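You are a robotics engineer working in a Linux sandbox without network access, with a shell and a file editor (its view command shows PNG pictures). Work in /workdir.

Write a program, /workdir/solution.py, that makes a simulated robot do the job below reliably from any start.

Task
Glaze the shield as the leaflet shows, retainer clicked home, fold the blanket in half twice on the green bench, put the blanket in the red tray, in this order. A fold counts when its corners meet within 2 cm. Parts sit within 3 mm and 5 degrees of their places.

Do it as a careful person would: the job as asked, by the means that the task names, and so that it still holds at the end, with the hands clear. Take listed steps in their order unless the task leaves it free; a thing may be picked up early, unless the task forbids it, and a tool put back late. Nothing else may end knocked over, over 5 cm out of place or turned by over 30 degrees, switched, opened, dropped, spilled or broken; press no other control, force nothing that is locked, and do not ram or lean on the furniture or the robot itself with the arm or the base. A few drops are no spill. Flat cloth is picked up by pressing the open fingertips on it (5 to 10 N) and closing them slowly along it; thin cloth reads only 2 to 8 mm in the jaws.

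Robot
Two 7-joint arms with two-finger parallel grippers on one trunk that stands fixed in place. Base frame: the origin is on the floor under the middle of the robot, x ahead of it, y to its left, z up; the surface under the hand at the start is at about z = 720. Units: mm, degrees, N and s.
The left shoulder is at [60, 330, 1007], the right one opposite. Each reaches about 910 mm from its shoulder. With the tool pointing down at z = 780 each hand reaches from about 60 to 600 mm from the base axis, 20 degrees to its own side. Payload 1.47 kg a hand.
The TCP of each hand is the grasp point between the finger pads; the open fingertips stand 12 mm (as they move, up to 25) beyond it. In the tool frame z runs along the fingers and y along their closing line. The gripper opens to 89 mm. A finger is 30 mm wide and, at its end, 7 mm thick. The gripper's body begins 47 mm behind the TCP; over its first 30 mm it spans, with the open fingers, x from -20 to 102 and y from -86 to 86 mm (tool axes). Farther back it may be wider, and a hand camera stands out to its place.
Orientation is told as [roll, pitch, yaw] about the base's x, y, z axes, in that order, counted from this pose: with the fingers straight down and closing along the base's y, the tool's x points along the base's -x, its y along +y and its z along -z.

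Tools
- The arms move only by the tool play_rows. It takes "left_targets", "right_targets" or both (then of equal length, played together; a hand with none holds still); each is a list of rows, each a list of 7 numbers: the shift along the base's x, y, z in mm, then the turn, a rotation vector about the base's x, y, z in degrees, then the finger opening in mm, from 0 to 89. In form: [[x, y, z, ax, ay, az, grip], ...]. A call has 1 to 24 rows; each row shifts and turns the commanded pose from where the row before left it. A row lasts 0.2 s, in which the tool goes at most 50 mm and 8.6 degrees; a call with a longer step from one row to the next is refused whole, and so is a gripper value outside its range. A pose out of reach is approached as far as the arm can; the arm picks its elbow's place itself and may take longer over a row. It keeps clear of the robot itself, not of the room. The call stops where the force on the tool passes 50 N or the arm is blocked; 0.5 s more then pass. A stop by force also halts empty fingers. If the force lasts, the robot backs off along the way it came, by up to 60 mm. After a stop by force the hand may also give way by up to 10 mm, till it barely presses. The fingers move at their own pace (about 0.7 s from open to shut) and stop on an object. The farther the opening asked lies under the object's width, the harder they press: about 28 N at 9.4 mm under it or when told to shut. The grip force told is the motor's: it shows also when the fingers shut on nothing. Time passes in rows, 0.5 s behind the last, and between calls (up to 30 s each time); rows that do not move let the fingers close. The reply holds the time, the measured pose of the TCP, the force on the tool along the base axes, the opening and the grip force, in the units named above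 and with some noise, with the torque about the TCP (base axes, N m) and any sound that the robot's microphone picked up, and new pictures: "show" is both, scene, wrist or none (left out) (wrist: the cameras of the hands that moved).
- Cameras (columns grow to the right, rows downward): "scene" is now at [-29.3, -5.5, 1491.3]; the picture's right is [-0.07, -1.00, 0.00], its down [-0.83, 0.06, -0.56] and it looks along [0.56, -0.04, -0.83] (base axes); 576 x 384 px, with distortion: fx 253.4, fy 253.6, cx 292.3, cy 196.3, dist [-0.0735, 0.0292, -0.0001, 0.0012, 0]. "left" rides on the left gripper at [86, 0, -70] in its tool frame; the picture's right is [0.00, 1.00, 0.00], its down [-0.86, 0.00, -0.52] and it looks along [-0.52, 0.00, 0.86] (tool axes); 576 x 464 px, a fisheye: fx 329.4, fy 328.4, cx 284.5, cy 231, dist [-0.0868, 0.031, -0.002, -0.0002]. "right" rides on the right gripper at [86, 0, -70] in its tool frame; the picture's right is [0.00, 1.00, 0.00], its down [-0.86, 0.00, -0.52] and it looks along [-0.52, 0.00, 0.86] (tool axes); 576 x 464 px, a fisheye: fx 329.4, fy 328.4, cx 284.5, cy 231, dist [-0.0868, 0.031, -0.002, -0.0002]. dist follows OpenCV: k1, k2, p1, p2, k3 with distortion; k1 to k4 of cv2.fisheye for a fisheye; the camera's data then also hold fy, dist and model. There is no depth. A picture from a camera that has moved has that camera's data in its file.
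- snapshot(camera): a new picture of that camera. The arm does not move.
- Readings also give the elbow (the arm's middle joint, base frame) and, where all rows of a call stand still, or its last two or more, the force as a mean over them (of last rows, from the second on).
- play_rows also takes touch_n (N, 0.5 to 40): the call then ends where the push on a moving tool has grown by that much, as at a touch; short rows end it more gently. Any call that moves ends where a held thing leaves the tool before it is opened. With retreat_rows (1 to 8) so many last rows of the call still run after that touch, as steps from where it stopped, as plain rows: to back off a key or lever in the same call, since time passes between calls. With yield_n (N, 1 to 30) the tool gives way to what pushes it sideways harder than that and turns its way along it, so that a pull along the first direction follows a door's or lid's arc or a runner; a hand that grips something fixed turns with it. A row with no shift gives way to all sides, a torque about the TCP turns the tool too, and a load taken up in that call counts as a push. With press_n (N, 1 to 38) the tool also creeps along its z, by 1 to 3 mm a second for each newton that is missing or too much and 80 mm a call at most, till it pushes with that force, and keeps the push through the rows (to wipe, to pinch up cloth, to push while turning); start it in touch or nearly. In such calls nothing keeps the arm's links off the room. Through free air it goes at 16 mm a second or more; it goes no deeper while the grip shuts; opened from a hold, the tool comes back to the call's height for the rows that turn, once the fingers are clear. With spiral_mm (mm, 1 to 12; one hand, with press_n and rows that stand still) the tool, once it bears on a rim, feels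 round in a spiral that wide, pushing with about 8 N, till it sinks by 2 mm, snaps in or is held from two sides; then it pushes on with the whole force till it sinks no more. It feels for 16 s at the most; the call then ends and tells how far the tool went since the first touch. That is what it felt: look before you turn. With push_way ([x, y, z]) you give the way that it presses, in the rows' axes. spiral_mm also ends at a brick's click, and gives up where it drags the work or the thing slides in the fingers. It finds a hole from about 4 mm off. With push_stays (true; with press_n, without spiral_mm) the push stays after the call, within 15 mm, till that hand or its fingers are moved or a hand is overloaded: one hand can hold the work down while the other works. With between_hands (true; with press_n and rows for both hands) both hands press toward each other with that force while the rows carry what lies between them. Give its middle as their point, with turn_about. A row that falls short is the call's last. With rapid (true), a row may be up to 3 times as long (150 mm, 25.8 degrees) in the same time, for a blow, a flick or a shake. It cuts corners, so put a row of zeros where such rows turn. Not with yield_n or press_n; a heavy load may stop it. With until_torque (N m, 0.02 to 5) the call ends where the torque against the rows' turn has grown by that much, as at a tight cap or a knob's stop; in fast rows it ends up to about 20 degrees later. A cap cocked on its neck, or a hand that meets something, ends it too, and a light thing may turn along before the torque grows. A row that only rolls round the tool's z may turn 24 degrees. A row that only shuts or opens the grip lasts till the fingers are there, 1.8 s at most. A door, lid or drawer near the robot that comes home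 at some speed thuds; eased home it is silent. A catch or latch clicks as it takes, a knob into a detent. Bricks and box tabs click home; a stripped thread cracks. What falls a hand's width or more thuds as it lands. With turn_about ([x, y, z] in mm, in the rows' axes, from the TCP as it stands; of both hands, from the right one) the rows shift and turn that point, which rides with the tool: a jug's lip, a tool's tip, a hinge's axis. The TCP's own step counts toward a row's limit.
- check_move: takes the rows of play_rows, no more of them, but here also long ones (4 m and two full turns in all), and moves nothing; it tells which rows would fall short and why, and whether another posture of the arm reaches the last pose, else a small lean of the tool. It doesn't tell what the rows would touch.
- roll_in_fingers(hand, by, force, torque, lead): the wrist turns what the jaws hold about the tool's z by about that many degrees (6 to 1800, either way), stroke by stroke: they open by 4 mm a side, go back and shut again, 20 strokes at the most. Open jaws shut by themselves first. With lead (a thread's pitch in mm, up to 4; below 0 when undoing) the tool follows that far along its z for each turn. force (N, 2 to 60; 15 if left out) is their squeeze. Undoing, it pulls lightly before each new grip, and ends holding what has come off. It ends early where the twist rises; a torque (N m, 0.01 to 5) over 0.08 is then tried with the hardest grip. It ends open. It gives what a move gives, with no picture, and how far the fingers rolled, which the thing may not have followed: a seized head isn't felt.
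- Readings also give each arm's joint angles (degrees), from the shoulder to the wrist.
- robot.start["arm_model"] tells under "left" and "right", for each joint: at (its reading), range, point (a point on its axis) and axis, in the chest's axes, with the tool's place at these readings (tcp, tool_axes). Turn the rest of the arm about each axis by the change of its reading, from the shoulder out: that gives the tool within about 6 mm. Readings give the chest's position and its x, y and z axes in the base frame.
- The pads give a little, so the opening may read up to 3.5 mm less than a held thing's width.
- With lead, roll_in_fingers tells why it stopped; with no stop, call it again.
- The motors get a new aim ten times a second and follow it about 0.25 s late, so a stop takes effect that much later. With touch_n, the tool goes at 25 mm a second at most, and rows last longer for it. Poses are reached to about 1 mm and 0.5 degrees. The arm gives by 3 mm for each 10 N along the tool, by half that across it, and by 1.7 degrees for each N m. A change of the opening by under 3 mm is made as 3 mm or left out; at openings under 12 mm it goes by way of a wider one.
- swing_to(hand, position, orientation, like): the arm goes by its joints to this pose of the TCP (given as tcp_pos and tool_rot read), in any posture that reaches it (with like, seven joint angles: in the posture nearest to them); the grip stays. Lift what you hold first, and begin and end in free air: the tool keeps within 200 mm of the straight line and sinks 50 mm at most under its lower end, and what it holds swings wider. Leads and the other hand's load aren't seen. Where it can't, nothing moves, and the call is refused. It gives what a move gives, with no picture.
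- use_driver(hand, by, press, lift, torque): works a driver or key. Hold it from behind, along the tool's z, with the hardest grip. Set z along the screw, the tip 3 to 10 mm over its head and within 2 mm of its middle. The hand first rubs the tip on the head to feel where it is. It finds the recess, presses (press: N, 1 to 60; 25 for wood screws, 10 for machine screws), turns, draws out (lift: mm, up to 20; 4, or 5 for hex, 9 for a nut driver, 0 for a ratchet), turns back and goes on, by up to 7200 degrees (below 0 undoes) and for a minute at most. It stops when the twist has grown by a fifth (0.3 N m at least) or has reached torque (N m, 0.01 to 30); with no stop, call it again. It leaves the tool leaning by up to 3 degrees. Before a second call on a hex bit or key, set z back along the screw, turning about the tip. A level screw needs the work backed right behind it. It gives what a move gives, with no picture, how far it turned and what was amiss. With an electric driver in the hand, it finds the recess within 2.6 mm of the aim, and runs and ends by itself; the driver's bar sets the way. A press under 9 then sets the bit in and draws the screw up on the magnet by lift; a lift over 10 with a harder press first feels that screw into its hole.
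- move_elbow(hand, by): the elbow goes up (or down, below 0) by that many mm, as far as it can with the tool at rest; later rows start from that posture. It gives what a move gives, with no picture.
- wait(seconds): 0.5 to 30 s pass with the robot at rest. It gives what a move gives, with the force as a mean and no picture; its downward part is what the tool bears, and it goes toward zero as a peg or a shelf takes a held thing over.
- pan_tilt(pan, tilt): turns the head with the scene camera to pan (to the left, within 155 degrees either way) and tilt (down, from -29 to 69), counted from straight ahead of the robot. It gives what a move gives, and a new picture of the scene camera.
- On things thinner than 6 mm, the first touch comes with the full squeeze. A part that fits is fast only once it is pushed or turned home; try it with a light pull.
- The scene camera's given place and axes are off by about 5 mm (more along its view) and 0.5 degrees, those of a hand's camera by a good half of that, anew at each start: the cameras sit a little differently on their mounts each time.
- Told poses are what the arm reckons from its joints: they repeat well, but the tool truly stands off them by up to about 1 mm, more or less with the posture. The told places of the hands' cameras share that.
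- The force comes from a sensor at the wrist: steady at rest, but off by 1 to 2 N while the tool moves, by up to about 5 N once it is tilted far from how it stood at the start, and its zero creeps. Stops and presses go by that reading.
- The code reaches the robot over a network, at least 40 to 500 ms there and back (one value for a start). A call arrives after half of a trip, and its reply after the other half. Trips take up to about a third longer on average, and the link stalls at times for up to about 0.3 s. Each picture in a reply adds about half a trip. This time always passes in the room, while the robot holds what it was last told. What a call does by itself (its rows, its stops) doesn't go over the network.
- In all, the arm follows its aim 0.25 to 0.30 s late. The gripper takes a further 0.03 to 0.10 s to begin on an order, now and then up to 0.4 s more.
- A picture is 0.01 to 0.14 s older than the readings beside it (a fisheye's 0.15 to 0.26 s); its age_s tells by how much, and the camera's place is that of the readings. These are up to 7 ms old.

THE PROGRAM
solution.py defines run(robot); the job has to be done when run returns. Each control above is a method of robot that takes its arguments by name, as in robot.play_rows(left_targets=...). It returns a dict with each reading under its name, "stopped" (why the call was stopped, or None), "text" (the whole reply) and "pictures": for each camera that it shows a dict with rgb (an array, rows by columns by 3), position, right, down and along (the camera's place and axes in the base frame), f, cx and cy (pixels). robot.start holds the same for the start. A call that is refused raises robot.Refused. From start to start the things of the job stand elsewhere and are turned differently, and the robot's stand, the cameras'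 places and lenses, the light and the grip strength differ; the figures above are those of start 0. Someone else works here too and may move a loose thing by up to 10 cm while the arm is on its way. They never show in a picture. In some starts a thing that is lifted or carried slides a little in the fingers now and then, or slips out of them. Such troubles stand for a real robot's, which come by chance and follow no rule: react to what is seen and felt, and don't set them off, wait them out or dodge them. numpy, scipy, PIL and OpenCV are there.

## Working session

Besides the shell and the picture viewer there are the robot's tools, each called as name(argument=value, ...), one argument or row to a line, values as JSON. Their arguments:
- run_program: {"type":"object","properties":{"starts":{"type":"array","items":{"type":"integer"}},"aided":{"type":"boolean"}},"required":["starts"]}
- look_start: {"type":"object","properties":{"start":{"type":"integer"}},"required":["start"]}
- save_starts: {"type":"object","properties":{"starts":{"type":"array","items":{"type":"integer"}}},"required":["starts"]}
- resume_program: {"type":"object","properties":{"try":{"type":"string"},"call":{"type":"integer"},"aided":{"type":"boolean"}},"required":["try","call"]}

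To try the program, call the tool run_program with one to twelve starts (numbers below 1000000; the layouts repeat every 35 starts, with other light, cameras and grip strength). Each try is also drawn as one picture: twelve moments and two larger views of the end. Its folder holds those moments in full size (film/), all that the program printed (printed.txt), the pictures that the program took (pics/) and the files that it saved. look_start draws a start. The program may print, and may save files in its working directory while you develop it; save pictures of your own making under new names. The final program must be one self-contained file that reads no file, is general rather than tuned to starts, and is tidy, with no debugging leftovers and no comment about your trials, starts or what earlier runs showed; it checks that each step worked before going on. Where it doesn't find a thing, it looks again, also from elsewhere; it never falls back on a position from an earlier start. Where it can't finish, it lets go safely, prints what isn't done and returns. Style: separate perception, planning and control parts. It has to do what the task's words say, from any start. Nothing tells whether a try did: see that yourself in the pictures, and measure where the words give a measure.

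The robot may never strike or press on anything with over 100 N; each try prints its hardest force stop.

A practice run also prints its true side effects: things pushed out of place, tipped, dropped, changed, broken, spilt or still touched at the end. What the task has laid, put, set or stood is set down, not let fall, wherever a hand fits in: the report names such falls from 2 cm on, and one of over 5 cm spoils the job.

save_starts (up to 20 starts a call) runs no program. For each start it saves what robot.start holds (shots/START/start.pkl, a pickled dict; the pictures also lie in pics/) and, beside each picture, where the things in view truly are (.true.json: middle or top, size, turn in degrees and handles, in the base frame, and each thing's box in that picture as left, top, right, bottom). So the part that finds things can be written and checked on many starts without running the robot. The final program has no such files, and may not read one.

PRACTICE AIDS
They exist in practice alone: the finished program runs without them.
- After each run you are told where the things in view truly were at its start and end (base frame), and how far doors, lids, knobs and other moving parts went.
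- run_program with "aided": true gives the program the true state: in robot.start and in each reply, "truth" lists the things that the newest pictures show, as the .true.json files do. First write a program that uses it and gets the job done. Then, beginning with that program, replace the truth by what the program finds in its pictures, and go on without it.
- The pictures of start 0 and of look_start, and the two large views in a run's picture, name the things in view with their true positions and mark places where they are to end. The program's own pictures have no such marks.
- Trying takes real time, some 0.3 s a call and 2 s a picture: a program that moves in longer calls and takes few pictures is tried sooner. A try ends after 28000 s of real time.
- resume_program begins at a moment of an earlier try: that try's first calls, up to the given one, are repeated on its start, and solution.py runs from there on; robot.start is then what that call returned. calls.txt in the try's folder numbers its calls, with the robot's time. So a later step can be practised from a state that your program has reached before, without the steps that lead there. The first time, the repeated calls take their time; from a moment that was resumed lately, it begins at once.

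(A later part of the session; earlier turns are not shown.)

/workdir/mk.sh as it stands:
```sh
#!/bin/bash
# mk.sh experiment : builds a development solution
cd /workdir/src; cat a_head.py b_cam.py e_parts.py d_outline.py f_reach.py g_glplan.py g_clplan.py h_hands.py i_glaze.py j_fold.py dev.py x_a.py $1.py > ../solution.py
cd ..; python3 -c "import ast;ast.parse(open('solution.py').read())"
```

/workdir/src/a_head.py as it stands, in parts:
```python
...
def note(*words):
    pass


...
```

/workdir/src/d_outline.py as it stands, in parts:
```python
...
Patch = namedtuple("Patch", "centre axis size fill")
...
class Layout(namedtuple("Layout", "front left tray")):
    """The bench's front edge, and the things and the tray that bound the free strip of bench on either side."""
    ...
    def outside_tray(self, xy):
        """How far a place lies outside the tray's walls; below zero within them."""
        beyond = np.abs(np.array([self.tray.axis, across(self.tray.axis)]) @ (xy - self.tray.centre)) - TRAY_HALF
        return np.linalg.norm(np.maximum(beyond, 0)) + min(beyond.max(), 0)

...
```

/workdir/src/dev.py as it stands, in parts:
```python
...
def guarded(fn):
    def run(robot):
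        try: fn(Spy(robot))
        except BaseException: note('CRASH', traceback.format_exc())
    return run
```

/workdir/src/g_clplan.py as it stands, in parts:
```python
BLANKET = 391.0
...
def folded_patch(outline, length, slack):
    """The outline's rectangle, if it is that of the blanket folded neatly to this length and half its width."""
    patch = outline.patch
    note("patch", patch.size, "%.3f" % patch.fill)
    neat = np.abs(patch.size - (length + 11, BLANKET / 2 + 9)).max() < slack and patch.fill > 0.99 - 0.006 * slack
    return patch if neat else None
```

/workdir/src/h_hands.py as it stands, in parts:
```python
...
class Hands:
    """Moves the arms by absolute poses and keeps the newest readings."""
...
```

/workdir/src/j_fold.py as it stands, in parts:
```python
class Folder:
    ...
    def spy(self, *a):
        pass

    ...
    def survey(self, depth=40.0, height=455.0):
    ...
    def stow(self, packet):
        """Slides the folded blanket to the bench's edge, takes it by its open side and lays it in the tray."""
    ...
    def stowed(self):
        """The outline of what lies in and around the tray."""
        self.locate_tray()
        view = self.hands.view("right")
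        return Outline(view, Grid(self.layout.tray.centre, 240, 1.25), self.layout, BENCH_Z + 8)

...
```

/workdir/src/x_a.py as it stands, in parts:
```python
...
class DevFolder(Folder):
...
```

```bash
cd /workdir; cat src/f_reach.py src/g_clplan.py src/h_hands.py src/dev.py src/x_a.py src/x_16.py src/x_18.py
```

```text
# ---------------------------------------------------------------- planning

def shoulder(hand):
    return np.array([60.0, 330.0 * SIDE[hand], 1007.0])


def bearing(hand, p):
    return heading(np.asarray(p[:2]) - shoulder(hand)[:2])


def within_reach(hand, pose):
    """Whether the wrist stays near enough to the shoulder to leave the elbow some bend."""
    way = pose.axes[:, 2]
    out = pose.p - 247 * way - shoulder(hand)
    return np.hypot(out @ way, np.linalg.norm(np.cross(out, way)) - 76) < 636


def tip_reach(opening):
    """How far the fingertips stand beyond the TCP."""
    return float(np.interp(opening, [0, 15, 30, 50, 70, 89], [24.3, 24.8, 24.7, 22.6, 18.6, 12.0]))


def reaching(hand, tips, yaw, lean=(0.0, 0.0), way=None, opening=0.0):
    """The pose with the fingertips at this place, leaning along `way` as much more as the arm's reach asks."""
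    way = towards(bearing(hand, tips)) if way is None else way
    for extra in range(0, 62, 2):
        pose = Pose(tips, yaw, np.array(lean) + extra * way)
        pose = pose.shifted(*(-tip_reach(opening) * pose.axes[:, 2]))
        if within_reach(hand, pose):
            break
    return pose


def middle_yaw(hand, p):
    """The yaw at which the last joint stands in the middle of its range."""
    return bearing(hand, p) + 180 * SIDE[hand]


def workable_yaw(hand, p, yaw, near, period=180.0, room=155.0):
    """Of the yaws that grip alike, the nearest one that the last joint can reach."""
    middle = middle_yaw(hand, p)
    options = middle + wrap(yaw - middle, period) + period * np.arange(-2, 3)
    return float(min(options, key=lambda v: abs(v - near) + 100 * max(0, abs(v - middle) - room)))


def looking_at(hand, target, height, yaw, aside=0.0, slant=0.4):
    """The pose, `height` above a point, from which the hand's camera sees it well clear of the fingers."""
    place = target[:2] + towards(yaw) * (86 - slant * (height + 70)) + towards(yaw + 90) * aside
    return reaching(hand, at(place, target[2] + height - tip_reach(0)), yaw)


BLANKET = 391.0
PINCH_OPENING = 45.0
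PINCH_DEPTHS = {"corner": 32.0, "edge": 32.0, "side": 16.0}
HANG_YAWS = {"left": 90.0, "right": -90.0}
FREE_DEPTH = 430.0
HEM = 56.0
UNFIT = 200.0
LEDGE_LEAN = 38.0
OVERHANG = 26.0
WIDE = 80.0


def closing_yaw(hand, grip, near):
    """A side is pinched along its edge, a corner or a heap's edge across it."""
    return workable_yaw(hand, grip.xy, heading(grip.inward) + 90 * (grip.kind != "side"), near, room=165)


def pinch_pose(hand, grip, yaw, deeper=0.0, opening=PINCH_OPENING):
    """The open fingertips on the cloth. Far out the tool leans, but only about its closing line."""
    place = grip.xy + (PINCH_DEPTHS[grip.kind] + deeper) * grip.inward
    way = towards(yaw) * np.sign(towards(yaw) @ towards(bearing(hand, place)))
    pose = reaching(hand, at(place, BENCH_Z), yaw, way=way, opening=opening)
    lean = np.linalg.norm(pose.lean)
    return pose.shifted(*(way * min(2 * lean, 10)), FINGER_HALF * np.sin(np.radians(lean)))


def finger_room(pose, layout):
    """How far the open fingers stay from the tray and from the things on the left."""
    tips = pose.p + tip_reach(PINCH_OPENING) * pose.axes[:, 2]
    return min(layout.room((tips + pose.axes[:, :2] @ (x, y))[:2]) for x in (-15, 15) for y in (-30, 30))


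def grip_cost(hand, grip, layout):
    """How awkward this grip is for this hand; from UNFIT on it is not to be tried."""
    pose = pinch_pose(hand, grip, closing_yaw(hand, grip, 0))
    off_bench = max(0, layout.front + 2 - grip.xy[0]) + max(0, pose.p[0] + 70 - layout.front - FREE_DEPTH)
    lean, room = np.linalg.norm(pose.lean), finger_room(pose, layout)
    return 4 * lean + 4 * max(0, 20 - room) + 10 * off_bench + 5 * UNFIT * (lean > 30 or room < 5)


def choose_neighbour(hand, outline, layout, other):
    """The trailing corner that shares an edge with the corner in the other hand."""
    options = [(0.2 * min(sum(v.runs), 400) - abs(v.angle - 90) - 3 * v.blunt - 0.3 * (v.xy[0] - layout.front)
                - grip_cost(hand, Grip(v.xy, v.inward, "corner"), layout), Grip(v.xy, v.inward, "corner"))
               for v in outline.vertices
               if 170 < np.linalg.norm(v.xy - other[:2]) < BLANKET + 12 and v.xy[0] < other[0] - 90 and v.angle < 130]
    return max(options, key=lambda option: option[0])[1] if options else None


def tip_grips(outline):
    """Places to take a heap by, with their worth: the sharper the better."""
    for vertex in outline.vertices:
        yield 150 - max(vertex.angle, 75) - 2 * min(vertex.blunt, 15), Grip(vertex.xy, vertex.inward, "corner")
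    for index in np.flatnonzero(outline.seen)[::15]:
        yield -70, outline.edge_grip(index)


def choose_tip(outline, layout, dice):
    options = [(worth + dice() - grip_cost(hand, grip, layout) + 0.05 * SIDE[hand] * (grip.xy - outline.centre)[1],
                hand, grip) for worth, grip in tip_grips(outline) for hand in HANDS]
    return max(options, key=lambda option: option[0])[1:] if options else None


def choose_far_tip(hand, outline, layout, other):
    options = [(0.3 * worth + np.linalg.norm(grip.xy - other[:2]) - grip_cost(hand, grip, layout), grip)
               for worth, grip in tip_grips(outline) if np.linalg.norm(grip.xy - other[:2]) > 200]
    return max(options, key=lambda option: option[0])[1] if options else None


def width_of(end):
    return 0.0 if end is None else float(np.linalg.norm(end.corners["left"] - end.corners["right"]))


def inward_of(end, hand):
    """The way along the end from this hand's corner to the other one."""
    return unit(end.corners[OTHER[hand]] - end.corners[hand])


def side_grips(end, distance):
    """Grips on both side edges, this far from the end."""
    return {hand: Grip(end.corners[hand] + distance * end.sides[hand], -SIDE[hand] * across(end.sides[hand]), "side")
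            for hand in HANDS}


def is_whole(end):
    """Whether this end has about the blanket's width."""
    return abs(width_of(end) - BLANKET) < 18


def hindered(grips, layout):
    return [hand for hand, grip in grips.items() if grip_cost(hand, grip, layout) >= UNFIT]


def middle_grips(outline):
    """The middles of both sides, if the blanket lies open with all four corners out."""
    near, far = outline.end(180), outline.end(0)
    if near is None or far is None:
        return None
    lengths = [width_of(near), width_of(far), *(np.linalg.norm(far.corners[h] - near.corners[h]) for h in HANDS)]
    note("square", np.array(lengths), np.array([*near.cuts.values(), *far.cuts.values()]))
    if np.abs(np.array(lengths) - BLANKET).max() > 15 or max(*near.cuts.values(), *far.cuts.values()) > 11:
        return None
    return {hand: grip._replace(xy=(near.corners[hand] + far.corners[hand]) / 2 - 2 * near.sides[hand])
            for hand, grip in side_grips(near, BLANKET / 2).items()}


def sweep_path(hand, end):
    """A stroke along the diagonal, just clear of the flat cloth, that ends by pressing the corner down."""
    corner, inward = end.corners[hand], unit(end.sides[hand] + inward_of(end, hand))
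    yaw = workable_yaw(hand, corner, heading(inward) + 90, HANG_YAWS[hand])
    lean = reaching(hand, at(corner, BENCH_Z), yaw).lean
    low = BENCH_Z + FINGER_HALF * np.sin(np.radians(np.linalg.norm(lean)))
    return [reaching(hand, at(corner + inside * inward, low + height), yaw, lean)
            for inside, height in ((72, 75), (68, 8), (14, 8), (14, 1))]


def pair_poses(centre, height, span, yaws, inward=0.0, angle=90.0):
    """Both hands' poses with their fingertips `span` apart and leaning towards each other."""
    return {hand: reaching(hand, at(centre + SIDE[hand] * towards(angle) * span / 2, BENCH_Z + height), yaws[hand],
                           -SIDE[hand] * towards(angle) * inward) for hand in HANDS}


def tandem_poses(centre, height, span, angle=0.0, opening=0.0, back=0.0):
    """The left hand beyond the right one, the cameras turned away from each other, the fingers closing sideways."""
    return {hand: reaching(hand, at(centre + SIDE[hand] * towards(angle) * span / 2, BENCH_Z + height),
                           90 + 90 * SIDE[hand] + angle, (0, -back), np.array([0, -SIDE[hand]]), opening)
            for hand in HANDS}


def ledge_pose(place, height, opening):
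    """The right hand leaning at the bench's front edge, the tip of its lower finger at this place and height."""
    jaw = np.array([np.cos(np.radians(LEDGE_LEAN)), 0, np.sin(np.radians(LEDGE_LEAN))])
    return reaching("right", at(place, BENCH_Z + height) + opening / 2 * jaw, -90, (LEDGE_LEAN, 0), opening=opening)


def lifting_path(place):
    """Poses that raise the packet by its near edge till it hangs."""
    return [reaching("right", at(place + (depth, 0), BENCH_Z + height), -90, (lean, 0))
            for depth, height, lean in ((5, 60, 35), (50, 135, 25), (115, 205, 8))]


def towing_path(tray, off=0):
    """Poses that draw the hanging packet over the tray's rim and lay it down inside."""
    angle = wrap(heading(tray.axis), 90)
    way = towards(angle - 90)
    return [reaching("right", at(tray.centre + ahead * way + off * across(way), BENCH_Z + height), angle - 180, lean * way)
            for ahead, height, lean in ((0, 250, 0), (185, 245, 0), (190, 196, 0), (120, 185, 8), (40, 140, 18), (-40, 65, 22),
                                        (-72, 26, 20), (-76, 15, 20))]


def folded_patch(outline, length, slack):
    """The outline's rectangle, if it is that of the blanket folded neatly to this length and half its width."""
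    patch = outline.patch
    note("patch", patch.size, "%.3f" % patch.fill)
    neat = np.abs(patch.size - (length + 11, BLANKET / 2 + 9)).max() < slack and patch.fill > 0.99 - 0.006 * slack
    return patch if neat else None


# ----------------------------------------------------------------- control

class Hands:
    """Moves the arms by absolute poses and keeps the newest readings."""

    def __init__(self, robot):
        self.robot, self.reply = robot, robot.start
        self.grip = {hand: float(np.clip(self.width(hand), 0, 89)) for hand in HANDS}
        self.mounts, self.sounds = {}, []

    def width(self, hand):
        return float(self.reply[hand + "_grip_width"])

    def force(self, hand):
        return np.array(self.reply[hand + "_force"], float)

    def pose(self, hand):
        p = np.array(self.reply[hand + "_tcp_pos"], float)
        axes = Rotation.from_euler("xyz", self.reply[hand + "_tool_rot"], degrees=True).as_matrix() @ TOOL_DOWN
        return Pose.of(p, axes, middle_yaw(hand, p) + SIDE[hand] * self.reply[hand + "_joint angles"][6])

    def play(self, rows, **options):
        self.reply = self.robot.play_rows(**{hand + "_targets": [[float(v) for v in row] for row in rows[hand]]
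                                             for hand in rows}, **options)
        for hand in rows:
            self.grip[hand] = float(rows[hand][-1][6])
        if self.reply.get("heard"):
            self.sounds.append(str(self.reply["heard"]))
        return self.reply["stopped"]

    def follow(self, ways, step=45.0, twist=8.4, grips=None, rest=0, show=None, **options):
        """Takes the hands together through their lists of poses; returns why it stopped, if it did."""
        grips = {**self.grip, **(grips or {})}
        now = {hand: self.pose(hand) for hand in ways}
        rows = {hand: [] for hand in ways}
        for goals in zip(*ways.values()):
            goals = dict(zip(ways, goals))
            count = int(np.ceil(max(max(np.linalg.norm(goals[h].p - now[h].p) / step,
                                        np.hypot(goals[h].yaw - now[h].yaw,
                                                 np.linalg.norm(goals[h].lean - now[h].lean)) / twist,
                                        0.5) for h in ways)))
            while True:
                leg = {h: self._rows(now[h], goals[h], count, grips[h]) for h in ways}
                if max(np.linalg.norm(row[3:6]) for h in ways for row in leg[h]) <= twist + 0.1:
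                    break
                count += 1
            for hand in ways:
                rows[hand] += leg[hand]
            now = goals
        for hand in ways:
            rows[hand] += [[0] * 6 + [grips[hand]]] * rest
        for first in range(0, len(rows[hand]), 24):
            if show and first + 24 >= len(rows[hand]):
                options["show"] = show
            stopped = self.play({h: rows[h][first:first + 24] for h in ways}, **options)
            if stopped:
                return stopped
        return None

    @staticmethod
    def _rows(start, goal, count, grip):
        poses = [start.blend(goal, k / count) for k in range(count + 1)]
        return [[*(b.p - a.p), *Rotation.from_matrix(b.axes @ a.axes.T).as_rotvec(degrees=True), grip]
                for a, b in zip(poses, poses[1:])]

    def go(self, hand, *poses, grip=None, **options):
        return self.follow({hand: poses}, grips=None if grip is None else {hand: grip}, **options)

    def hurry(self, hand, *poses, **options):
        """A quicker move for an empty hand in free air."""
        return self.go(hand, *poses, step=75.0, twist=20.0, rapid=True, **options)

    def swing(self, hand, pose):
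        """Goes to a pose with the elbow up and the last joint on the side that the pose's yaw asks for."""
        like = [-SIDE[hand] * bearing(hand, pose.p), 10, 0, 110, 0, 60,
                SIDE[hand] * (pose.yaw - middle_yaw(hand, pose.p))]
        angles = Rotation.from_matrix(pose.axes @ TOOL_DOWN).as_euler("xyz", degrees=True)
        self.reply = self.robot.swing_to(hand=hand, position=[float(v) for v in pose.p],
                                         orientation=[float(v) for v in angles], like=[float(v) for v in like])

    def travel(self, hand, pose, grip=None, look=False):
        """A long move of an empty hand, which also brings an elbow that has wandered back up."""
        if abs(self.reply[hand + "_joint angles"][2]) > 35:
            try:
                self.swing(hand, pose)
            except self.robot.Refused:
                pass
        return self.look_from(hand, pose, grip=grip) if look else self.hurry(hand, pose, grip=grip)

    def tips(self, hand):
        pose = self.pose(hand)
        return pose.p + tip_reach(self.width(hand)) * pose.axes[:, 2]

    def set_grip(self, grips, rate=100.0, rest=1, **options):
        count = int(np.ceil(max(abs(grips[h] - self.grip[h]) for h in grips) / rate)) or 1
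        return self.play({h: [[0] * 6 + [g] for g in [*np.linspace(self.grip[h], grips[h], count + 1)[1:]]
                              + [grips[h]] * rest] for h in grips}, **options)

    def shut_along(self, hand, poses):
        """Shuts the fingers by way of these openings, the hand at the pose given for each."""
        steps = list(poses.items())
        rows = [self._rows(a, b, 1, width)[0] for (_, a), (width, b) in zip(steps, steps[1:])]
        return self.play({hand: rows + [[0] * 7] * 3})

    def rest(self, hand, rows=2, **options):
        return self.play({hand: [[0] * 6 + [self.grip[hand]]] * rows}, **options)

    def view(self, hand):
        """The picture of the hand's camera, placed by the tool's pose and the camera's mount."""
        if hand not in self.reply.get("pictures", {}):
            self.rest(hand, show="wrist")
        view, pose = View(self.reply["pictures"][hand]), self.pose(hand)
        offset, axes = self.mounts.setdefault(hand, ((view.origin - pose.p) @ pose.axes, view.axes @ pose.axes))
        view.origin, view.axes = pose.p + pose.axes @ offset, axes @ pose.axes.T
        return view

    def remount(self, hand, change):
        offset, axes = self.mounts[hand]
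        self.mounts[hand] = offset + change[:3] @ axes, turn(change[3:]) @ axes

    def look_from(self, hand, *poses, grip=None):
        """Takes an empty hand there and looks."""
        self.hurry(hand, *poses, grip=grip, rest=3, show="wrist")
        return self.view(hand)

    def scene(self):
        return View(self.robot.snapshot(camera="scene")["pictures"]["scene"])

# ---- development aids
import os, time, traceback, pickle
np.set_printoptions(precision=1, suppress=True, linewidth=220)
T0 = time.time()
try: START = int(os.getcwd().split('start')[-1].split('_')[0])
except Exception: START = -1
def note(*a):
    with open('log.txt', 'a') as f: print(*[('%.2f' % v if isinstance(v, (float, np.floating)) else v) for v in a], file=f)
class Spy:
    def __init__(s, robot): s._r = robot; s.start = robot.start; s.Refused = robot.Refused; s.n = 0; s.truth = robot.start.get('truth', []); s.t = robot.start['time_s']; s.seen = {}; s.keep(s.truth); s.nv = 0
    def keep(s, tr):
        for n in {t['name'] for t in tr}: s.seen[n] = [t for t in tr if t['name'] == n]
    def __getattr__(s, name):
        def call(**k):
            t0 = time.time(); r = getattr(s._r, name)(**k); s.n += 1
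            if 'truth' in r: s.truth = r['truth']; s.keep(s.truth)
            hs = [h for h in HANDS if h + '_targets' in k or k.get('hand') == h]
            line = '#%d %s %s t=%s w=%.0f(+%.0f)' % (s.n, name, {a: b for a, b in k.items() if not a.endswith('targets') and a not in ('position', 'orientation', 'like')}, r.get('time_s'), time.time() - T0, time.time() - t0)
            for h in hs:
                if h + '_tcp_pos' in r:
                    line += '\n    %s n=%d p%s r%s F%s w%s/%s q%s' % (h[0], len(k.get(h + '_targets', [])), r[h + '_tcp_pos'], r[h + '_tool_rot'], r[h + '_force'], r[h + '_grip_width'], r[h + '_gripper_force'], np.round(r[h + '_joint angles']).astype(int))
            if r.get('stopped'): line += '\n    STOP ' + r['stopped'][:200]
            extra = [l for l in r.get('text', '').split('\n') if l and not l.startswith(('left_', 'right_', 'chest', 'head', 'time_s', 'left joints', 'right joints', 'stopped'))]
            if extra: line += '\n    TEXT ' + ' | '.join(extra)[:400]
            for t in r.get('truth', []):
                if t['name'] == 'blanket' and getattr(s, 'cl', None) != t['own_corners']:
                    s.cl = t['own_corners']; line += '\n    cloth %s %s %s' % (np.array(t['own_corners']).astype(int).tolist(), t['lies_open'], t['top_z'])
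            with open('calls.log', 'a') as f: print(line, file=f)
            for c, p in r.get('pictures', {}).items():
                s.nv += 1
                d = {a: (np.asarray(b).tolist()) for a, b in p.items() if a != 'rgb'}
                d['truth'] = r.get('truth'); d['reading'] = {a: b for a, b in r.items() if a.startswith(('left_', 'right_'))}
                os.makedirs('v', exist_ok=True)
                import json; json.dump(d, open('v/%03d_%s.json' % (s.n, c), 'w')); cv2.imwrite('v/%03d_%s.png' % (s.n, c), np.asarray(p['rgb'])[..., ::-1])
            return r
        return call
    def get(s, name): return s.seen.get(name, [])
    def corners(s): return np.array(s.get('blanket')[0]['own_corners'])
    def shield(s):
        t = s.get('blanket tray')[0]['top']; return np.array([t[0] + 96, t[1] + 725.])
def guarded(fn):
    def run(robot):
        try: fn(Spy(robot))
        except BaseException: note('CRASH', traceback.format_exc())
    return run

def parts(robot): return [(u['name'][:6], u['centre'], u['yaw'], u['tilt']) for n in ('cover lens', 'filter lens', 'lens retainer', 'hand shield') for u in robot.get(n)]
def draw(o, marks=(), truth=()):
    im = o.top.astype(np.uint8)[::-1, ::-1, ::-1].copy(); H, W = im.shape[:2]
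    def px(p): c = o.grid.cell(p); return (int(W - 1 - c[1] + .5), int(H - 1 - c[0] + .5))
    for p, s in zip(o.rim, o.seen):
        if not s: cv2.circle(im, px(p), 0, (0, 0, 255), 1)
    for m in marks: cv2.circle(im, px(m), 6, (255, 0, 255), 2)
    for k, m in enumerate(truth): cv2.putText(im, str(k), (px(m)[0] - 4, px(m)[1] + 4), 0, 0.45, (0, 255, 255), 1)
    for w in (0, 180):
        e = o.end(w) if o.area > 8000 else None
        for h in (HANDS if e else ()): cv2.drawMarker(im, px(e.corners[h]), (0, 255, 0), cv2.MARKER_CROSS, 12, 1)
    for v in o.vertices:
        cv2.line(im, px(v.xy), px(v.xy + v.inward * 15), (255, 255, 0), 1)
        q = px(v.xy); cv2.putText(im, '%d/%d %d %d' % (v.angle, v.blunt, *v.runs), (min(max(q[0] - 40, 0), im.shape[1] - 110), max(q[1] - 8, 10)), 0, 0.38, (255, 255, 255), 1)
    return im
def gaps(c):
    c = np.array(c)[:, :2]; return [int(np.linalg.norm(c[a] - c[b])) for a, b in ((0, 1), (1, 2), (2, 3), (3, 0), (0, 2), (1, 3))]
class DevFolder(Folder):
    LIMIT = 1e9
    def spy(s, what, o=None, grips=()):
        r = s.hands.robot
        if what == 'turn':
            if time.time() - T0 > s.LIMIT: raise Trouble('time')
            return
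        if what in ('placed', 'lifted', 'tent', 'gripped'): s.hands.play({h: [[0] * 6 + [s.hands.grip[h]]] for h in HANDS}, show='both')
        try: c = r.corners()
        except Exception: c = np.zeros((0, 3))
        note('##', what, 'call', r.n, 't', s.hands.reply['time_s'], 'w', int(time.time() - T0), c.astype(int).tolist(), gaps(c) if len(c) else '', *([s.hands.tips(h).round() for h in HANDS] if what in ('placed', 'lifted') else [o.patch.size, round(o.patch.fill, 2)] if what == 'survey' and o.area > 300 else []))
        if what == 'survey':
            os.makedirs('o', exist_ok=True); cv2.imwrite('o/%03d.png' % r.n, draw(o, [g.xy for g in grips], c))
def begin(robot):
    H = Hands(robot); note('S', robot.shield())
    H.swing('right', Pose([380, -400, 1100], -90)); H.swing('left', Pose([480, 330, 1100], 180))
    return H
def glazing(robot, H, G=None):
    G = G or Glazier(H)
    try: G.glaze()
    finally:
        G.look_at(G.pocket.centre, 100, 90); note('END', parts(robot), H.reply['time_s'])
def clear_retainer(robot, H):
    t = robot.get('lens retainer')[0]; c = np.array(t['centre']); y = workable_yaw('left', c, t['yaw'], 180); S = robot.shield()
    H.hurry('left', Pose(at(c, 830), y), grip=75); H.go('left', Pose(at(c, 748), y)); H.set_grip({'left': 38})
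    g = S + (-280, 190); H.go('left', Pose(at(c, 830), y), Pose(at(g, 830), 180), Pose(at(g, 750), 180)); H.set_grip({'left': 65}); H.hurry('left', Pose(at(g, 950), 180))

_mg = middle_grips
def middle_grips(outline):
    g = _mg(outline)
    near, far = outline.end(180), outline.end(0)
    if g is None and near is not None and far is not None and time.time() - T0 > 1000:
        L = [width_of(near), width_of(far), *(np.linalg.norm(far.corners[h] - near.corners[h]) for h in HANDS)]
        if np.abs(np.array(L) - BLANKET).max() < 15:
            note('LENIENT'); g = {hand: grip._replace(xy=(near.corners[hand] + far.corners[hand]) / 2) for hand, grip in side_grips(near, BLANKET / 2).items()}
    return g
class Ironer(DevFolder):
    def sweep(s, end, hold=5):
        Folder.sweep(s, end, hold); r = s.hands.robot
        def up(): return any(c[2] > 730 and min(np.linalg.norm(c[:2] - e) for e in end.corners.values()) < 60 for c in r.corners())
        for hold in (0, 0, 22):
            if not up(): break
            note('IRON', hold); Folder.sweep(s, end, hold)
def experiment(robot):
    H = begin(robot)
    clear_retainer(robot, H); F = Ironer(H); F.LIMIT = 1800; F.UNTWIST = START % 2
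    F.SECOND = (56, 44)[START // 2 % 2]; F.BACK = (30, 15, 40)[START % 3]; note('VAR', F.SECOND, F.BACK); F.find_layout()
    F.first_fold(F.flatten())
    o = F.survey(30, 380)
    if not is_folded(o, BLANKET, 45) or time.time() - T0 > 2400: return
    crease = F.second_fold(o.patch)
    if F.free_hands() or crease is None: return
    o = F.survey(60, 380); note('TOP', robot.get('blanket')[0]['top_z'], robot.get('blanket')[0]['corners'])
    if time.time() - T0 < 2700:
        F.stow(o.patch, crease); F.look_at('right', F.layout.tray, -90, 250); F.spy('end')
run = guarded(experiment)

def resumed(robot):
    H = Hands(robot); F = DevFolder(H); F.layout = Layout(285.0, 294.0, -186.0, np.array([567.0, -334.0])); return H, F
def experiment(robot):
    H, F = resumed(robot)
    o = F.survey(60, 380)
    F.stow(o.patch); F.look_at('right', F.layout.tray, -90, 250); F.spy('end')
run = guarded(experiment)
```

```bash
cd /workdir; cat > src/x_18.py <<'EOF'

def resumed(robot):
    H = Hands(robot); F = DevFolder(H); F.layout = Layout(283.0, 294.0, Patch(np.array([560.0, -310.0]), np.array([1.0, 0]), np.array([270., 270.]), 1)); return H, F
def experiment(robot):
    H, F = resumed(robot); F.OFF = 0
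    o = F.survey(60, 380)
    F.stow(o.patch); o = F.stowed(); F.spy('survey', o); note(max(F.layout.outside_tray(p) for p in o.rim), folded_patch(o, BLANKET / 2, 12))
run = guarded(experiment)
EOF
./mk.sh x_18; cat src/i_glaze.py; cat src/g_glplan.py
```

```text
class Glazier:
    """Fills the shield's pocket with the left hand. Heights in the pocket are counted from its rim."""

    HAND = "left"
    ORDER = ("cover", "filter", "cover", "retainer")
    CARRY_Z = BENCH_Z + 78
    ATTEMPTS = 20

    def __init__(self, hands):
        self.hands, self.bench, self.pocket, self.stand = hands, None, None, None
        self.rim_z = RIM_Z

    def glaze(self):
        self.find_pocket()
        self.calibrate_camera()
        self.calibrate_fingers()
        floor = -POCKET_DEPTH
        for kind in self.ORDER:
            floor = self.fit_part(kind, floor)

    def fit_part(self, kind, floor):
        """Brings one part to its seat, from wherever it lies or falls; returns the new height of the stack."""
        home, hint, in_the_way, misses = None, None, False, 0
        for _ in range(self.ATTEMPTS):
            part = self.find_part(kind, hint, in_the_way)
            if home is None:
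                self.stand = part if on_stand(part, self.pocket) else self.stand
                home = self.stand if is_thin(part) and self.stand is not None else part
            held = self.pick(part, misses, home)
            misses = misses + 1 if held is None else 0
            inserted = held is not None and self.deliver(kind, held, floor, home)
            hint, in_the_way = self.hands.tips(self.HAND), False
            note("ATTEMPT", kind, misses, held is not None, inserted, hint)
            if inserted and kind == "retainer" and self.clicked():
                return floor + PART_SIZE[kind][2]
            if beyond_shell(self.pocket, hint) < 30:
                if not inserted:
                    self.check_pocket()
                rise = self.feel_stack() - floor
                note("RISE", kind, rise)
                if kind == "retainer":
                    seated = abs(rise - PART_SIZE[kind][2]) < 2.3 and self.press_home()
                else:
                    seated = abs(rise - PART_SIZE[kind][2]) < 1.0
                self.rise()
                if seated:
                    return floor + rise
                in_the_way = rise > 1.0
        raise Trouble(f"the {kind} would not go into the shield")

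    def holding(self):
        return 43 < self.hands.width(self.HAND) < 54 and self.hands.grip[self.HAND] < 43

    def clicked(self):
        return any(word in sound for sound in self.hands.sounds for word in ("snap", "click"))

    def pocket_yaw(self):
        yaw = workable_yaw(self.HAND, self.pocket.centre, self.pocket.yaw, 90)
        self.pocket = self.pocket.facing(yaw)
        return yaw

    def look_at(self, target, height, yaw=180.0, aside=0.0):
        pose = looking_at(self.HAND, at(target, BENCH_Z), height, yaw, aside)
        if self.holding():
            self.hands.go(self.HAND, pose, rest=3, show="wrist")
            return self.hands.view(self.HAND)
        return self.hands.look_from(self.HAND, pose, grip=max(self.hands.grip[self.HAND], 60))

    def measure_pocket(self, guess):
        yaw = workable_yaw(self.HAND, guess.centre, guess.yaw, 90)
        view = self.look_at(guess.centre, 110, yaw, 80 * self.holding())
        box, _, share = fit_box([view], "pocket", self.bench, guess, [12, 12, 3 * (self.pocket is None), 0, 0, 5])
        note("pocket", box.centre, box.yaw, share)
        return Box.level(at(box.centre, self.rim_z), box.yaw, box.size).facing(yaw), share

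    def find_pocket(self):
        places = [(520, 330), (620, 150), (620, 480), (500, -50)]
        for place in places if self.pocket is None else [self.pocket.centre] + places:
            view = self.look_at(place, 380 if self.pocket is None else 200, aside=80 * self.holding())
            self.bench = bench_colour(view) if self.bench is None else self.bench
            if self.bench is None:
                continue
            for _, box in candidates([view], "pocket", self.bench, Grid(view.origin, 400, 2.0), [self.rim_z],
                                     least=0.25)[:2]:
                if within_reach(self.HAND, Pose(box.centre, 0)):
                    box, share = self.measure_pocket(box)
                    if share > (0.7 if self.pocket is None else 0.45):
                        self.pocket = box
                        return
        raise Trouble("the shield's pocket was not found")

    def check_pocket(self):
        """Makes sure that the pocket, which a part may partly hide, is still in its place."""
        box, share = self.measure_pocket(self.pocket)
        if share > 0.7:
            self.pocket = box
        elif share < 0.25:
            self.find_pocket()

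    def calibrate_camera(self):
        """Looks at the pocket from several sides to learn how the camera sits on its mount."""
        for _ in range(3):
            yaw = self.pocket_yaw()
            views = [self.look_at(self.pocket.centre, *where)
                     for where in ((130, yaw, 60), (110, yaw + 90), (100, yaw + 180), (80, yaw))]
            pocket, mount, share = fit_box(views, "pocket", self.bench, self.pocket, [10, 10, 0, 0, 0, 5],
                                           [3, 3, 3, 0.4, 0.4, 0.4])
            note("calibrated", pocket.centre, pocket.yaw, mount, share)
            if share > 0.85:
                self.hands.remount(self.HAND, mount)
                self.pocket = pocket
                return
            self.find_pocket()
        raise Trouble("the pocket could not be measured")

    def calibrate_fingers(self):
        """Feels the empty pocket's ledge, so that the camera and the fingertips count heights alike."""
        for _ in range(3):
            error = self.feel_stack() + POCKET_DEPTH
            self.rise()
            note("fingers", error)
            if abs(error) < 4.5:
                self.rim_z += error
                self.pocket = self.pocket._replace(centre=at(self.pocket.centre, self.rim_z))
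                self.hands.remount(self.HAND, np.r_[self.hands.mounts[self.HAND][1] @ (0, 0, -error), 0, 0, 0])
                return
            self.find_pocket()
        raise Trouble("the pocket's ledge could not be felt")

    def feel_stack(self):
        """Sets the fingertips on the margins of what lies in the pocket and returns its height."""
        hands, hand = self.hands, self.HAND
        rim = Pose(self.pocket.centre, self.pocket_yaw()).shifted(dz=tip_reach(40))
        above = hands.pose(hand).p[2] - rim.p[2]
        hands.go(hand, rim.shifted(dz=np.clip(above, 4, 22) if above < 15 else 22), step=25)
        hands.set_grip({hand: 40}, rest=0)
        hands.go(hand, rim.shifted(dz=-POCKET_DEPTH - 6), step=3, touch_n=3, rest=2)
        pose = hands.pose(hand)
        note("felt", pose.p - rim.p, hands.width(hand), hands.force(hand))
        return pose.p[2] - tip_reach(hands.width(hand)) - self.rim_z

    def find_part(self, kind, hint, on_pocket):
        """Looks where the part was last, then all round the shield, and measures it from close by."""
        middle = self.pocket.centre[:2]
        places = [(middle + shift, height) for shift, height in
                  (((-110, -110), 290), ((-110, 60), 240), ((-60, -300), 290), ((60, -100), 330), ((-120, -30), 170))]
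        if hint is not None:
            places = [(hint, 190), (hint, 130)] + places
        for place, height in places:
            view = self.look_at(place, height)
            found = candidates([view], kind, self.bench, Grid(place, 1.1 * height + 40, 2.0),
                               BENCH_Z + np.array([4, 14, 26]), least=0.4 if hint is None else 0.25)
            found = [(score, box) for score, box in found[:8] if self.may_lie(box, on_pocket, 10)]
            if hint is not None:
                found.sort(key=lambda pair: np.linalg.norm((pair[1].centre - hint)[:2]) - 200 * pair[0])
            note("candidates", kind, [(round(float(s), 2), b.centre.round().tolist()) for s, b in found[:4]])
            for _, box in found[:3]:
                part = self.measure_part(kind, box)
                if part is not None and self.may_lie(part, on_pocket, 0):
                    return part
        raise Trouble(f"no {kind} was found")

    def may_lie(self, box, on_pocket, doubt):
        """Whether a part can lie there, given whether the fingers felt one in the pocket's way."""
        off = np.linalg.norm(self.pocket.local(box.centre)[:2])
        reachable = np.linalg.norm(box.centre[:2] - shoulder(self.HAND)[:2]) > 200
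        return off < 85 + doubt if on_pocket else off > 15 - doubt and reachable

    def measure_part(self, kind, box):
        yaw = workable_yaw(self.HAND, box.centre, box.yaw, 180)
        views = [self.look_at(box.centre, box.centre[2] - BENCH_Z + 105, yaw, aside) for aside in (-35, 35)]
        part, share = locate_part(views, kind, self.bench, box)
        note("measured", kind, None if part is None else (part.centre, round(part.yaw, 1), round(part.tilt, 1)), share)
        return part if share > 0.6 else None

    def pick(self, part, misses, home):
        """Grips the part by its long edges and lifts it a little; returns how it lies in the hand, or None."""
        hands, hand = self.hands, self.HAND
        grasps = plan_grasps(hand, part, self.pocket)
        choice = misses % (len(grasps) + 1)
        if choice == len(grasps):
            self.drag(part, drag_shift(part, self.pocket, home))
            return None
        pose = grasps[choice]
        back = -pose.axes[:, 2]
        hands.go(hand, pose.shifted(*(55 * back)), pose.shifted(*(16 * back)), grip=60, step=25, rest=1)
        touched = hands.go(hand, pose, step=2.5, touch_n=3, rest=1)
        short = (hands.pose(hand).p - pose.p) @ back
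        if short < 12:
            hands.set_grip({hand: 38}, rate=6, **({"press_n": 8} if touched else {}))
        note("grip", choice, len(grasps), part.local(pose.p), pose.lean, bool(touched), short, hands.width(hand), hands.force(hand))
        if self.holding():
            held = in_tool(hands.pose(hand), part)
            hands.go(hand, hands.pose(hand).shifted(dz=20), step=20)
            if self.holding():
                return held._replace(centre=held.centre * (1, 0, 1))
        self.let_go()
        return None

    def drag(self, part, shift):
        """Slides a part along under the shut fingertips."""
        hands, hand = self.hands, self.HAND
        pose = reaching(hand, part.centre, workable_yaw(hand, part.centre, part.yaw, 180))
        hands.go(hand, pose.shifted(dz=50), pose.shifted(dz=14), grip=14, step=25, rest=1)
        hands.go(hand, pose.shifted(dz=-12), step=3, touch_n=3)
        hands.go(hand, hands.pose(hand).shifted(*shift), step=8, press_n=4)
        note("dragged", shift, hands.force(hand))
        self.rise()

    def rise(self):
        for least in (25, 0):
            pose = self.hands.pose(self.HAND)
            if least or pose.p[2] < self.CARRY_Z - 3:
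                self.hands.go(self.HAND, pose.with_z(max(pose.p[2] + least, self.CARRY_Z)), step=25)

    def let_go(self):
        self.hands.set_grip({self.HAND: 58}, rate=10)
        self.rise()

    def convey(self, held, centre, yaw, **options):
        """Takes the held part, level and clear of the shell's rim, to above a place; it turns only there."""
        hands, hand = self.hands, self.HAND
        now = hands.pose(hand)
        start, z = in_room(now, held), self.CARRY_Z - tip_reach(GRIP_WIDTH) + held.size[2] / 2
        lengthwise = start.axes[:2, 0] * np.clip((centre - start.centre)[:2] @ start.axes[:2, 0], -45, 45)
        way = [now.shifted(dz=max(z - start.centre[2], 0))]
        way += [tool_for(held, at(place, z), turn([0, 0, angle]), angle)
                for place, angle in ((start.centre[:2] + lengthwise, now.yaw), (centre, now.yaw), (centre, yaw))]
        hands.go(hand, *way, step=35, **options)

    def deliver(self, kind, held, floor, home):
        """Takes a held part into the pocket, and tells whether it went in; one held askew goes back home."""
        hands, hand = self.hands, self.HAND
        for _ in range(3):
            if self.holding() and held_squarely(held):
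                held = self.carry(kind, held)
            if self.holding() and held_squarely(held):
                if self.insert(kind, held, floor):
                    hands.set_grip({hand: 58}, rate=10)
                    pose = hands.pose(hand)
                    self.pocket = self.pocket._replace(centre=at(in_room(pose, held).centre, self.rim_z))
                    if kind == "retainer":
                        self.rise()
                    else:
                        hands.go(hand, pose.with_z(self.rim_z + tip_reach(40) + 4))
                    return True
                self.rise()
        if self.holding():
            self.put_back(held, home)
        return False

    def carry(self, kind, held):
        """Brings the part over the pocket and measures both."""
        for _ in range(3):
            yaw = self.pocket_yaw()
            if self.holding():
                self.convey(held, self.pocket.point([36, 0, 0]), yaw, rest=3, show="wrist")
            if not self.holding():
                break
            view, pose = self.hands.view(self.HAND), self.hands.pose(self.HAND)
            part, share = locate_held(view, kind, self.bench, in_room(pose, held))
            held = in_tool(pose, part) if share > 0.5 else held
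            pocket, _, seen = fit_box([view], "pocket", self.bench, self.pocket, [6, 6, 0, 0, 0, 2],
                                      usable=lambda marks: marks[:, 0] < -NOTCH)
            note("carry", held.centre, Rotation.from_matrix(TOOL_DOWN @ held.axes).as_rotvec(degrees=True), share,
                 "over", overhang(held), "pocket", pocket.centre - self.pocket.centre, pocket.yaw, seen)
            if seen > 0.7:
                self.pocket = pocket
            if seen > 0.7 or not held_squarely(held):
                break
            self.find_pocket()
        return held

    def insert(self, kind, held, floor):
        """Lowers the held part into the pocket; tells whether it came down between the walls."""
        hands, hand = self.hands, self.HAND
        path = insertion_path(self.pocket, held, floor, hands.pose(hand).yaw)
        hands.go(hand, path[0].shifted(dz=10), path[0], step=20, rest=1)
        if not self.holding():
            return False
        stopped = hands.go(hand, *path[1:], step=1.4, twist=1.1, touch_n=6)
        bottom = self.pocket.local(in_room(hands.pose(hand), held).point([0, 0, -held.size[2] / 2]))
        note("inserted", stopped and stopped[:60], "gap", bottom[2] - floor, bottom, hands.force(hand))
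        if not self.holding() or bottom[2] > min(floor + max(overhang(held), 1.0) + 2.5, -1.0):
            return False
        if kind == "retainer":
            self.press_home()
        return True

    def press_home(self):
        self.hands.sounds.clear()
        self.hands.rest(self.HAND, 14, press_n=35)
        note("press", self.hands.force(self.HAND), self.hands.sounds)
        return self.clicked()

    def put_back(self, held, home):
        """Sets the held part down level where it came from, to be gripped anew."""
        hands, hand = self.hands, self.HAND
        now = hands.pose(hand)
        yaw = workable_yaw(hand, home.centre, home.yaw, now.yaw)
        pose = tool_for(held, home.centre, turn([0, 0, yaw]), yaw)
        if np.linalg.norm((pose.p - now.p)[:2]) > 50:
            self.convey(held, home.centre, yaw)
        if self.holding():
            hands.go(hand, pose.shifted(dz=22), pose.shifted(dz=10), step=25)
        if self.holding():
            hands.go(hand, pose.shifted(dz=-15), step=2.5, touch_n=3)
        self.let_go()


PLAY = 0.5
GRIP_WIDTH = 50.0
FINGER_HALF = 15.0
STAND_Z = BENCH_Z + 13.0


def beyond_shell(pocket, points):
    """How far outside the rim of the shield's hollow shell these points lie, seen from above."""
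    along, back, _ = np.moveaxis(pocket.local(points) * (1, np.sign(pocket.axes[0, 1]), 1), -1, 0)
    along, back = np.abs(along) - 47, np.abs(back - 42) - 69
    return np.hypot(np.maximum(along, 0), np.maximum(back, 0)) + np.minimum(np.maximum(along, back), 0) - 55


def shield_height(pocket, points):
    """How high the shell and the pocket's walls stand under these points."""
    gap, local = beyond_shell(pocket, points), np.abs(pocket.local(points)[..., :2])
    on_wall = np.abs((local - pocket.size[:2] / 2).max(-1) + 1.5) < 2.0
    shell = np.where(gap < 3, BENCH_Z + 6 + 37 * ramp(gap, -32, 0), 0.0)
    return np.where(on_wall & (local[..., 0] > NOTCH), pocket.centre[2], shell)


def is_thin(part):
    return part.size[2] < 8


def on_stand(part, pocket):
    """Whether a lens lies level on its rib, with room under both its long edges."""
    return (is_thin(part) and part.tilt < 4 and abs(part.centre[2] - STAND_Z) < 3.5
            and beyond_shell(pocket, part.centre) > 30)


def grasp_pose(hand, part, shift, sink, dip):
    """The fingers astride the part's long edges, `shift` from its middle and `sink` below its underside.

    With `dip` they lean about their closing line, so that a corner of each gets right down to the ground."""
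    pitch = np.clip(np.degrees(np.arcsin(part.axes[2, 0])), -25, 25)
    uphill_back = part.yaw + 180 * (pitch > 0)
    middle = middle_yaw(hand, part.centre)
    yaw = workable_yaw(hand, part.centre, part.yaw, middle + wrap(uphill_back - middle) * (abs(pitch) > 8))
    lean = towards(part.yaw) * pitch * (abs(pitch) > 2) + towards(yaw) * dip
    pose = Pose(part.point([shift, 0, 0]) + at(towards(yaw), 0) * FINGER_HALF * (dip > 0), yaw, lean)
    sink += max((part.point([shift, side, -part.size[2] / 2]) - pose.p) @ pose.axes[:, 2] for side in (-25, 25))
    return pose.shifted(*(pose.axes[:, 2] * (sink - tip_reach(GRIP_WIDTH))))


def plan_grasps(hand, part, pocket):
    """Grips at which the fingers clear the shield, the best first."""
    thin, seated = is_thin(part), on_stand(part, pocket)
    rolled = thin and part.tilt >= 4 and beyond_shell(pocket, part.centre) > 0
    dip = 15.0 * (thin and part.tilt < 4 and not seated)
    x, y = np.meshgrid(np.arange(-16, 16.1, 2), np.r_[-39:-24:1.0, 25:40:1.0])

    def clash(shift):
        pose = grasp_pose(hand, part, shift, 0.0 if thin else -8.0, dip)
        soles = pose.p + np.dstack([x, y, np.full(x.shape, tip_reach(GRIP_WIDTH))]) @ pose.axes.T
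        return (shield_height(pocket, soles) - soles[..., 2]).max()

    def merit(shift):
        return -max(clash(shift), -3) - 0.03 * abs(shift) + 3 * (rolled and abs(shift) > 54)

    shifts = []
    for shift in sorted(range(-56, 57, 4), key=merit, reverse=True):
        if clash(shift) < 1.5 and all(abs(shift - other) > 20 for other in shifts):
            shifts.append(shift)
    sink = -5.0 if not thin else 2.0 if seated else 6.0
    return [grasp_pose(hand, part, shift, sink, dip) for shift in shifts[:3]]


def drag_shift(part, pocket, home):
    """The way to slide a part that cannot be gripped where it lies."""
    if beyond_shell(pocket, part.centre) < 0:
        return 25 * unit((pocket.centre - part.centre)[:2])
    if is_thin(part) and 8 < np.linalg.norm((home.centre - part.centre)[:2]) < 70:
        return (home.centre - part.centre)[:2]
    ways = [towards(angle) for angle in range(0, 360, 15)]
    return 45 * max(ways, key=lambda way: beyond_shell(pocket, part.centre + at(10 * way, 0)))


def in_tool(pose, part):
    """The part in the tool's axes, its long axis pointing away from the camera."""
    part = part.facing(pose.yaw)
    return Box((part.centre - pose.p) @ pose.axes, pose.axes.T @ part.axes, part.size)


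def in_room(pose, held):
    return Box(pose.p + pose.axes @ held.centre, pose.axes @ held.axes, held.size)


def tool_for(held, centre, axes, near_yaw):
    """The tool's pose that puts the held part there."""
    tool_axes = axes @ held.axes.T
    return Pose.of(centre - tool_axes @ held.centre, tool_axes, near_yaw)


def overhang(held):
    """How far the fingertips stand out under the held part."""
    return max(tip_reach(GRIP_WIDTH) - held.point([0, side, -held.size[2] / 2])[2] for side in (-25, 25))


def held_squarely(held):
    """Whether the fingers would pass through the pocket's notches and bring the part down to its seat."""
    slant = np.degrees(np.arccos(min(abs(held.axes[2, 2]), 1)))
    return abs(held.centre[0]) < 3.0 and slant < 5 and overhang(held) < 4.3


def insertion_path(pocket, held, floor, yaw):
    """One corner dips into the pocket and slides into the pocket's corner; then the part is levelled and sunk."""
    corner = held.size / 2 * (-1, 1, -1)

    def tool(inset, height, pitch, roll):
        axes = pocket.axes @ turn([-roll, -pitch, 0])
        place = pocket.point([corner[0] - PLAY + inset, corner[1] + PLAY - inset, height])
        return tool_for(held, place - axes @ corner, axes, yaw)

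    return [tool(2.0, 5, 2.5, 5), tool(2.0, -3, 2.5, 5), tool(-0.6, -3, 2.5, 5), tool(-0.8, -3, 0, 5),
            tool(-1.0, -3, 0, 0), tool(-0.6, floor - 3, 0, 0)]
```

resume_program(
  try="016_start3",
  call=112,
  aided=true,
)

```text
start 3: the program ran to its end; ended at 324 s after 26 calls; force stops 0; side effects: none; picture: runs/022_start3/film.png
truly, at the start (base frame, mm): cover lens middle [397.0, 322.0, 733.0], turned 0.0 degrees; cover lens middle [378.0, 491.0, 733.0], turned -3.0 degrees; filter lens middle [385.0, 405.0, 733.0], turned 0.0 degrees; lens retainer middle [469.0, 208.0, 726.0], turned -16.0 degrees; blanket middle [582.0, -11.0, 739.0], its own corners [[601.0, 52.0, 721.0], [700.0, -44.0, 724.0], [485.0, -77.0, 721.0], [461.0, 114.0, 721.0]], 32% lying open; green bench top [645.0, 80.0, 720.0], turned -90.0 degrees; blanket tray top [560.0, -310.0, 724.0], turned -90.0 degrees; hand shield middle [656.0, 415.0, 744.0], turned -90.0 degrees; red tray middle [560.0, -310.0, 737.0], turned -90.0 degrees
truly, at the end (base frame, mm): cover lens middle [397.0, 322.0, 733.0], turned 0.0 degrees; cover lens middle [378.0, 491.0, 733.0], turned -3.0 degrees; filter lens middle [385.0, 405.0, 733.0], turned 0.0 degrees; lens retainer middle [376.0, 605.0, 726.0], turned 0.0 degrees; blanket middle [555.0, -302.0, 728.0], its own corners [[643.0, -210.0, 725.0], [567.0, -257.0, 725.0], [653.0, -210.0, 727.0], [651.0, -214.0, 725.0]], 25% lying open; green bench top [645.0, 80.0, 720.0], turned -90.0 degrees; blanket tray top [560.0, -310.0, 724.0], turned -90.0 degrees; hand shield middle [656.0, 415.0, 744.0], turned -90.0 degrees; red tray middle [560.0, -310.0, 737.0], turned -90.0 degrees; leaflet middle [852.0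, -173.0, 853.0], turned -85.0 degrees
```

```bash
cd /workdir; cat runs/022_start3/log.txt; grep -E "^#|cloth" runs/022_start3/calls.log | cut -c1-200; ls runs/022_start3/v runs/022_start3/o
```

```text
## survey call 1 t 268.60 w 9 [[415, 81, 721], [412, 72, 721], [412, 90, 726], [416, 85, 721]] [9, 18, 6, 4, 9, 13] [207.  205.5] 0.96
face 285.67 283.00
## survey call 14 t 294.10 w 78 [[269, 60, 721], [267, 50, 715], [266, 68, 726], [271, 64, 721]] [10, 18, 6, 4, 8, 14] [210.  208.6] 0.96
ledge 4.80 [  5.  22.  62. 152. -96.  53.  60.]
## gripped call 18 t 302.70 w 116 [[267, 59, 729], [263, 50, 725], [265, 67, 738], [268, 63, 729]] [9, 17, 5, 4, 8, 13]
## lifted call 21 t 312.90 w 206 [[579, -444, 909], [576, -441, 909], [609, -446, 913], [607, -448, 904]] [4, 33, 2, 28, 30, 31] [393. 400. 927.] [ 553. -503.  913.]
## placed call 23 t 318.40 w 258 [[642, -211, 733], [567, -257, 725], [649, -210, 741], [646, -213, 731]] [87, 94, 4, 4, 7, 90] [393. 400. 927.] [ 554. -235.  735.]
## survey call 26 t 324.10 w 283 [[643, -210, 725], [567, -257, 725], [653, -210, 727], [651, -214, 725]] [89, 98, 4, 8, 10, 94] [205.2 205.2] 0.96
patch [205.2 205.2] 0.961
-26.25 Patch(centre=array([ 547.3, -307.9]), axis=array([0., 1.]), size=array([205.2, 205.2]), fill=np.float64(0.9613157081836293))
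#1 play_rows {'rapid': True, 'show': 'wrist'} t=268.6 w=9(+4)
    cloth [[415, 81, 721], [412, 72, 721], [412, 90, 726], [416, 85, 721]] 0.26 738.0
#2 play_rows {'rapid': True} t=270.8 w=12(+3)
#3 play_rows {'rapid': True, 'show': 'wrist'} t=273.6 w=18(+6)
#4 play_rows {'rapid': True} t=275.9 w=21(+3)
#5 play_rows {} t=277.8 w=24(+3)
#6 play_rows {'touch_n': 2} t=279.4 w=26(+3)
#7 play_rows {} t=281.4 w=29(+3)
#8 swing_to {'hand': 'right'} t=283.4 w=32(+3)
#9 play_rows {'rapid': True} t=284.8 w=34(+2)
#10 play_rows {} t=286.0 w=36(+2)
#11 play_rows {'touch_n': 3} t=287.8 w=43(+7)
    cloth [[415, 82, 721], [412, 72, 721], [412, 90, 726], [417, 85, 722]] 0.27 738.0
#12 play_rows {'press_n': 5} t=290.6 w=68(+25)
    cloth [[270, 60, 721], [268, 51, 715], [267, 68, 726], [271, 64, 721]] 0.25 737.0
#13 play_rows {} t=291.8 w=74(+6)
    cloth [[269, 60, 721], [267, 50, 715], [266, 68, 726], [271, 64, 721]] 0.25 737.0
#14 play_rows {'rapid': True, 'show': 'wrist'} t=294.1 w=79(+4)
#15 play_rows {'rapid': True} t=295.4 w=80(+2)
#16 play_rows {} t=298.8 w=90(+9)
    cloth [[269, 59, 724], [266, 50, 720], [266, 67, 731], [270, 62, 724]] 0.25 745.0
#17 play_rows {} t=301.9 w=108(+19)
    cloth [[267, 59, 729], [263, 50, 725], [265, 67, 738], [268, 63, 729]] 0.25 751.0
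#18 play_rows {'show': 'both'} t=302.7 w=117(+9)
#19 play_rows {} t=309.2 w=175(+58)
    cloth [[570, -227, 962], [555, -228, 960], [599, -230, 966], [595, -231, 958]] 0.06 987.0
#20 play_rows {} t=312.1 w=197(+21)
    cloth [[574, -444, 909], [543, -463, 904], [609, -445, 915], [606, -447, 906]] 0.07 936.0
#21 play_rows {'show': 'both'} t=312.9 w=206(+10)
    cloth [[579, -444, 909], [576, -441, 909], [609, -446, 913], [607, -448, 904]] 0.06 936.0
#22 play_rows {} t=317.6 w=249(+43)
    cloth [[642, -211, 733], [567, -257, 725], [650, -210, 741], [646, -213, 732]] 0.24 760.0
#23 play_rows {'show': 'both'} t=318.4 w=259(+10)
    cloth [[642, -211, 733], [567, -257, 725], [649, -210, 741], [646, -213, 731]] 0.24 760.0
#24 play_rows {} t=320.1 w=270(+11)
    cloth [[642, -210, 725], [567, -257, 725], [652, -210, 728], [650, -213, 725]] 0.25 753.0
#25 play_rows {} t=321.9 w=279(+9)
    cloth [[643, -210, 725], [567, -257, 725], [653, -210, 727], [651, -214, 725]] 0.25 744.0
#26 play_rows {'rapid': True, 'show': 'wrist'} t=324.1 w=283(+4)
runs/022_start3/o:
001.png
014.png
026.png

runs/022_start3/v:
001_left.json
001_left.png
003_right.json
003_right.png
014_right.json
014_right.png
018_left.json
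018_left.png
018_right.json
018_right.png
018_scene.json
018_scene.png
021_left.json
021_left.png
021_right.json
021_right.png
021_scene.json
021_scene.png
023_left.json
023_left.png
023_right.json
023_right.png
023_scene.json
023_scene.png
026_right.json
026_right.png
```

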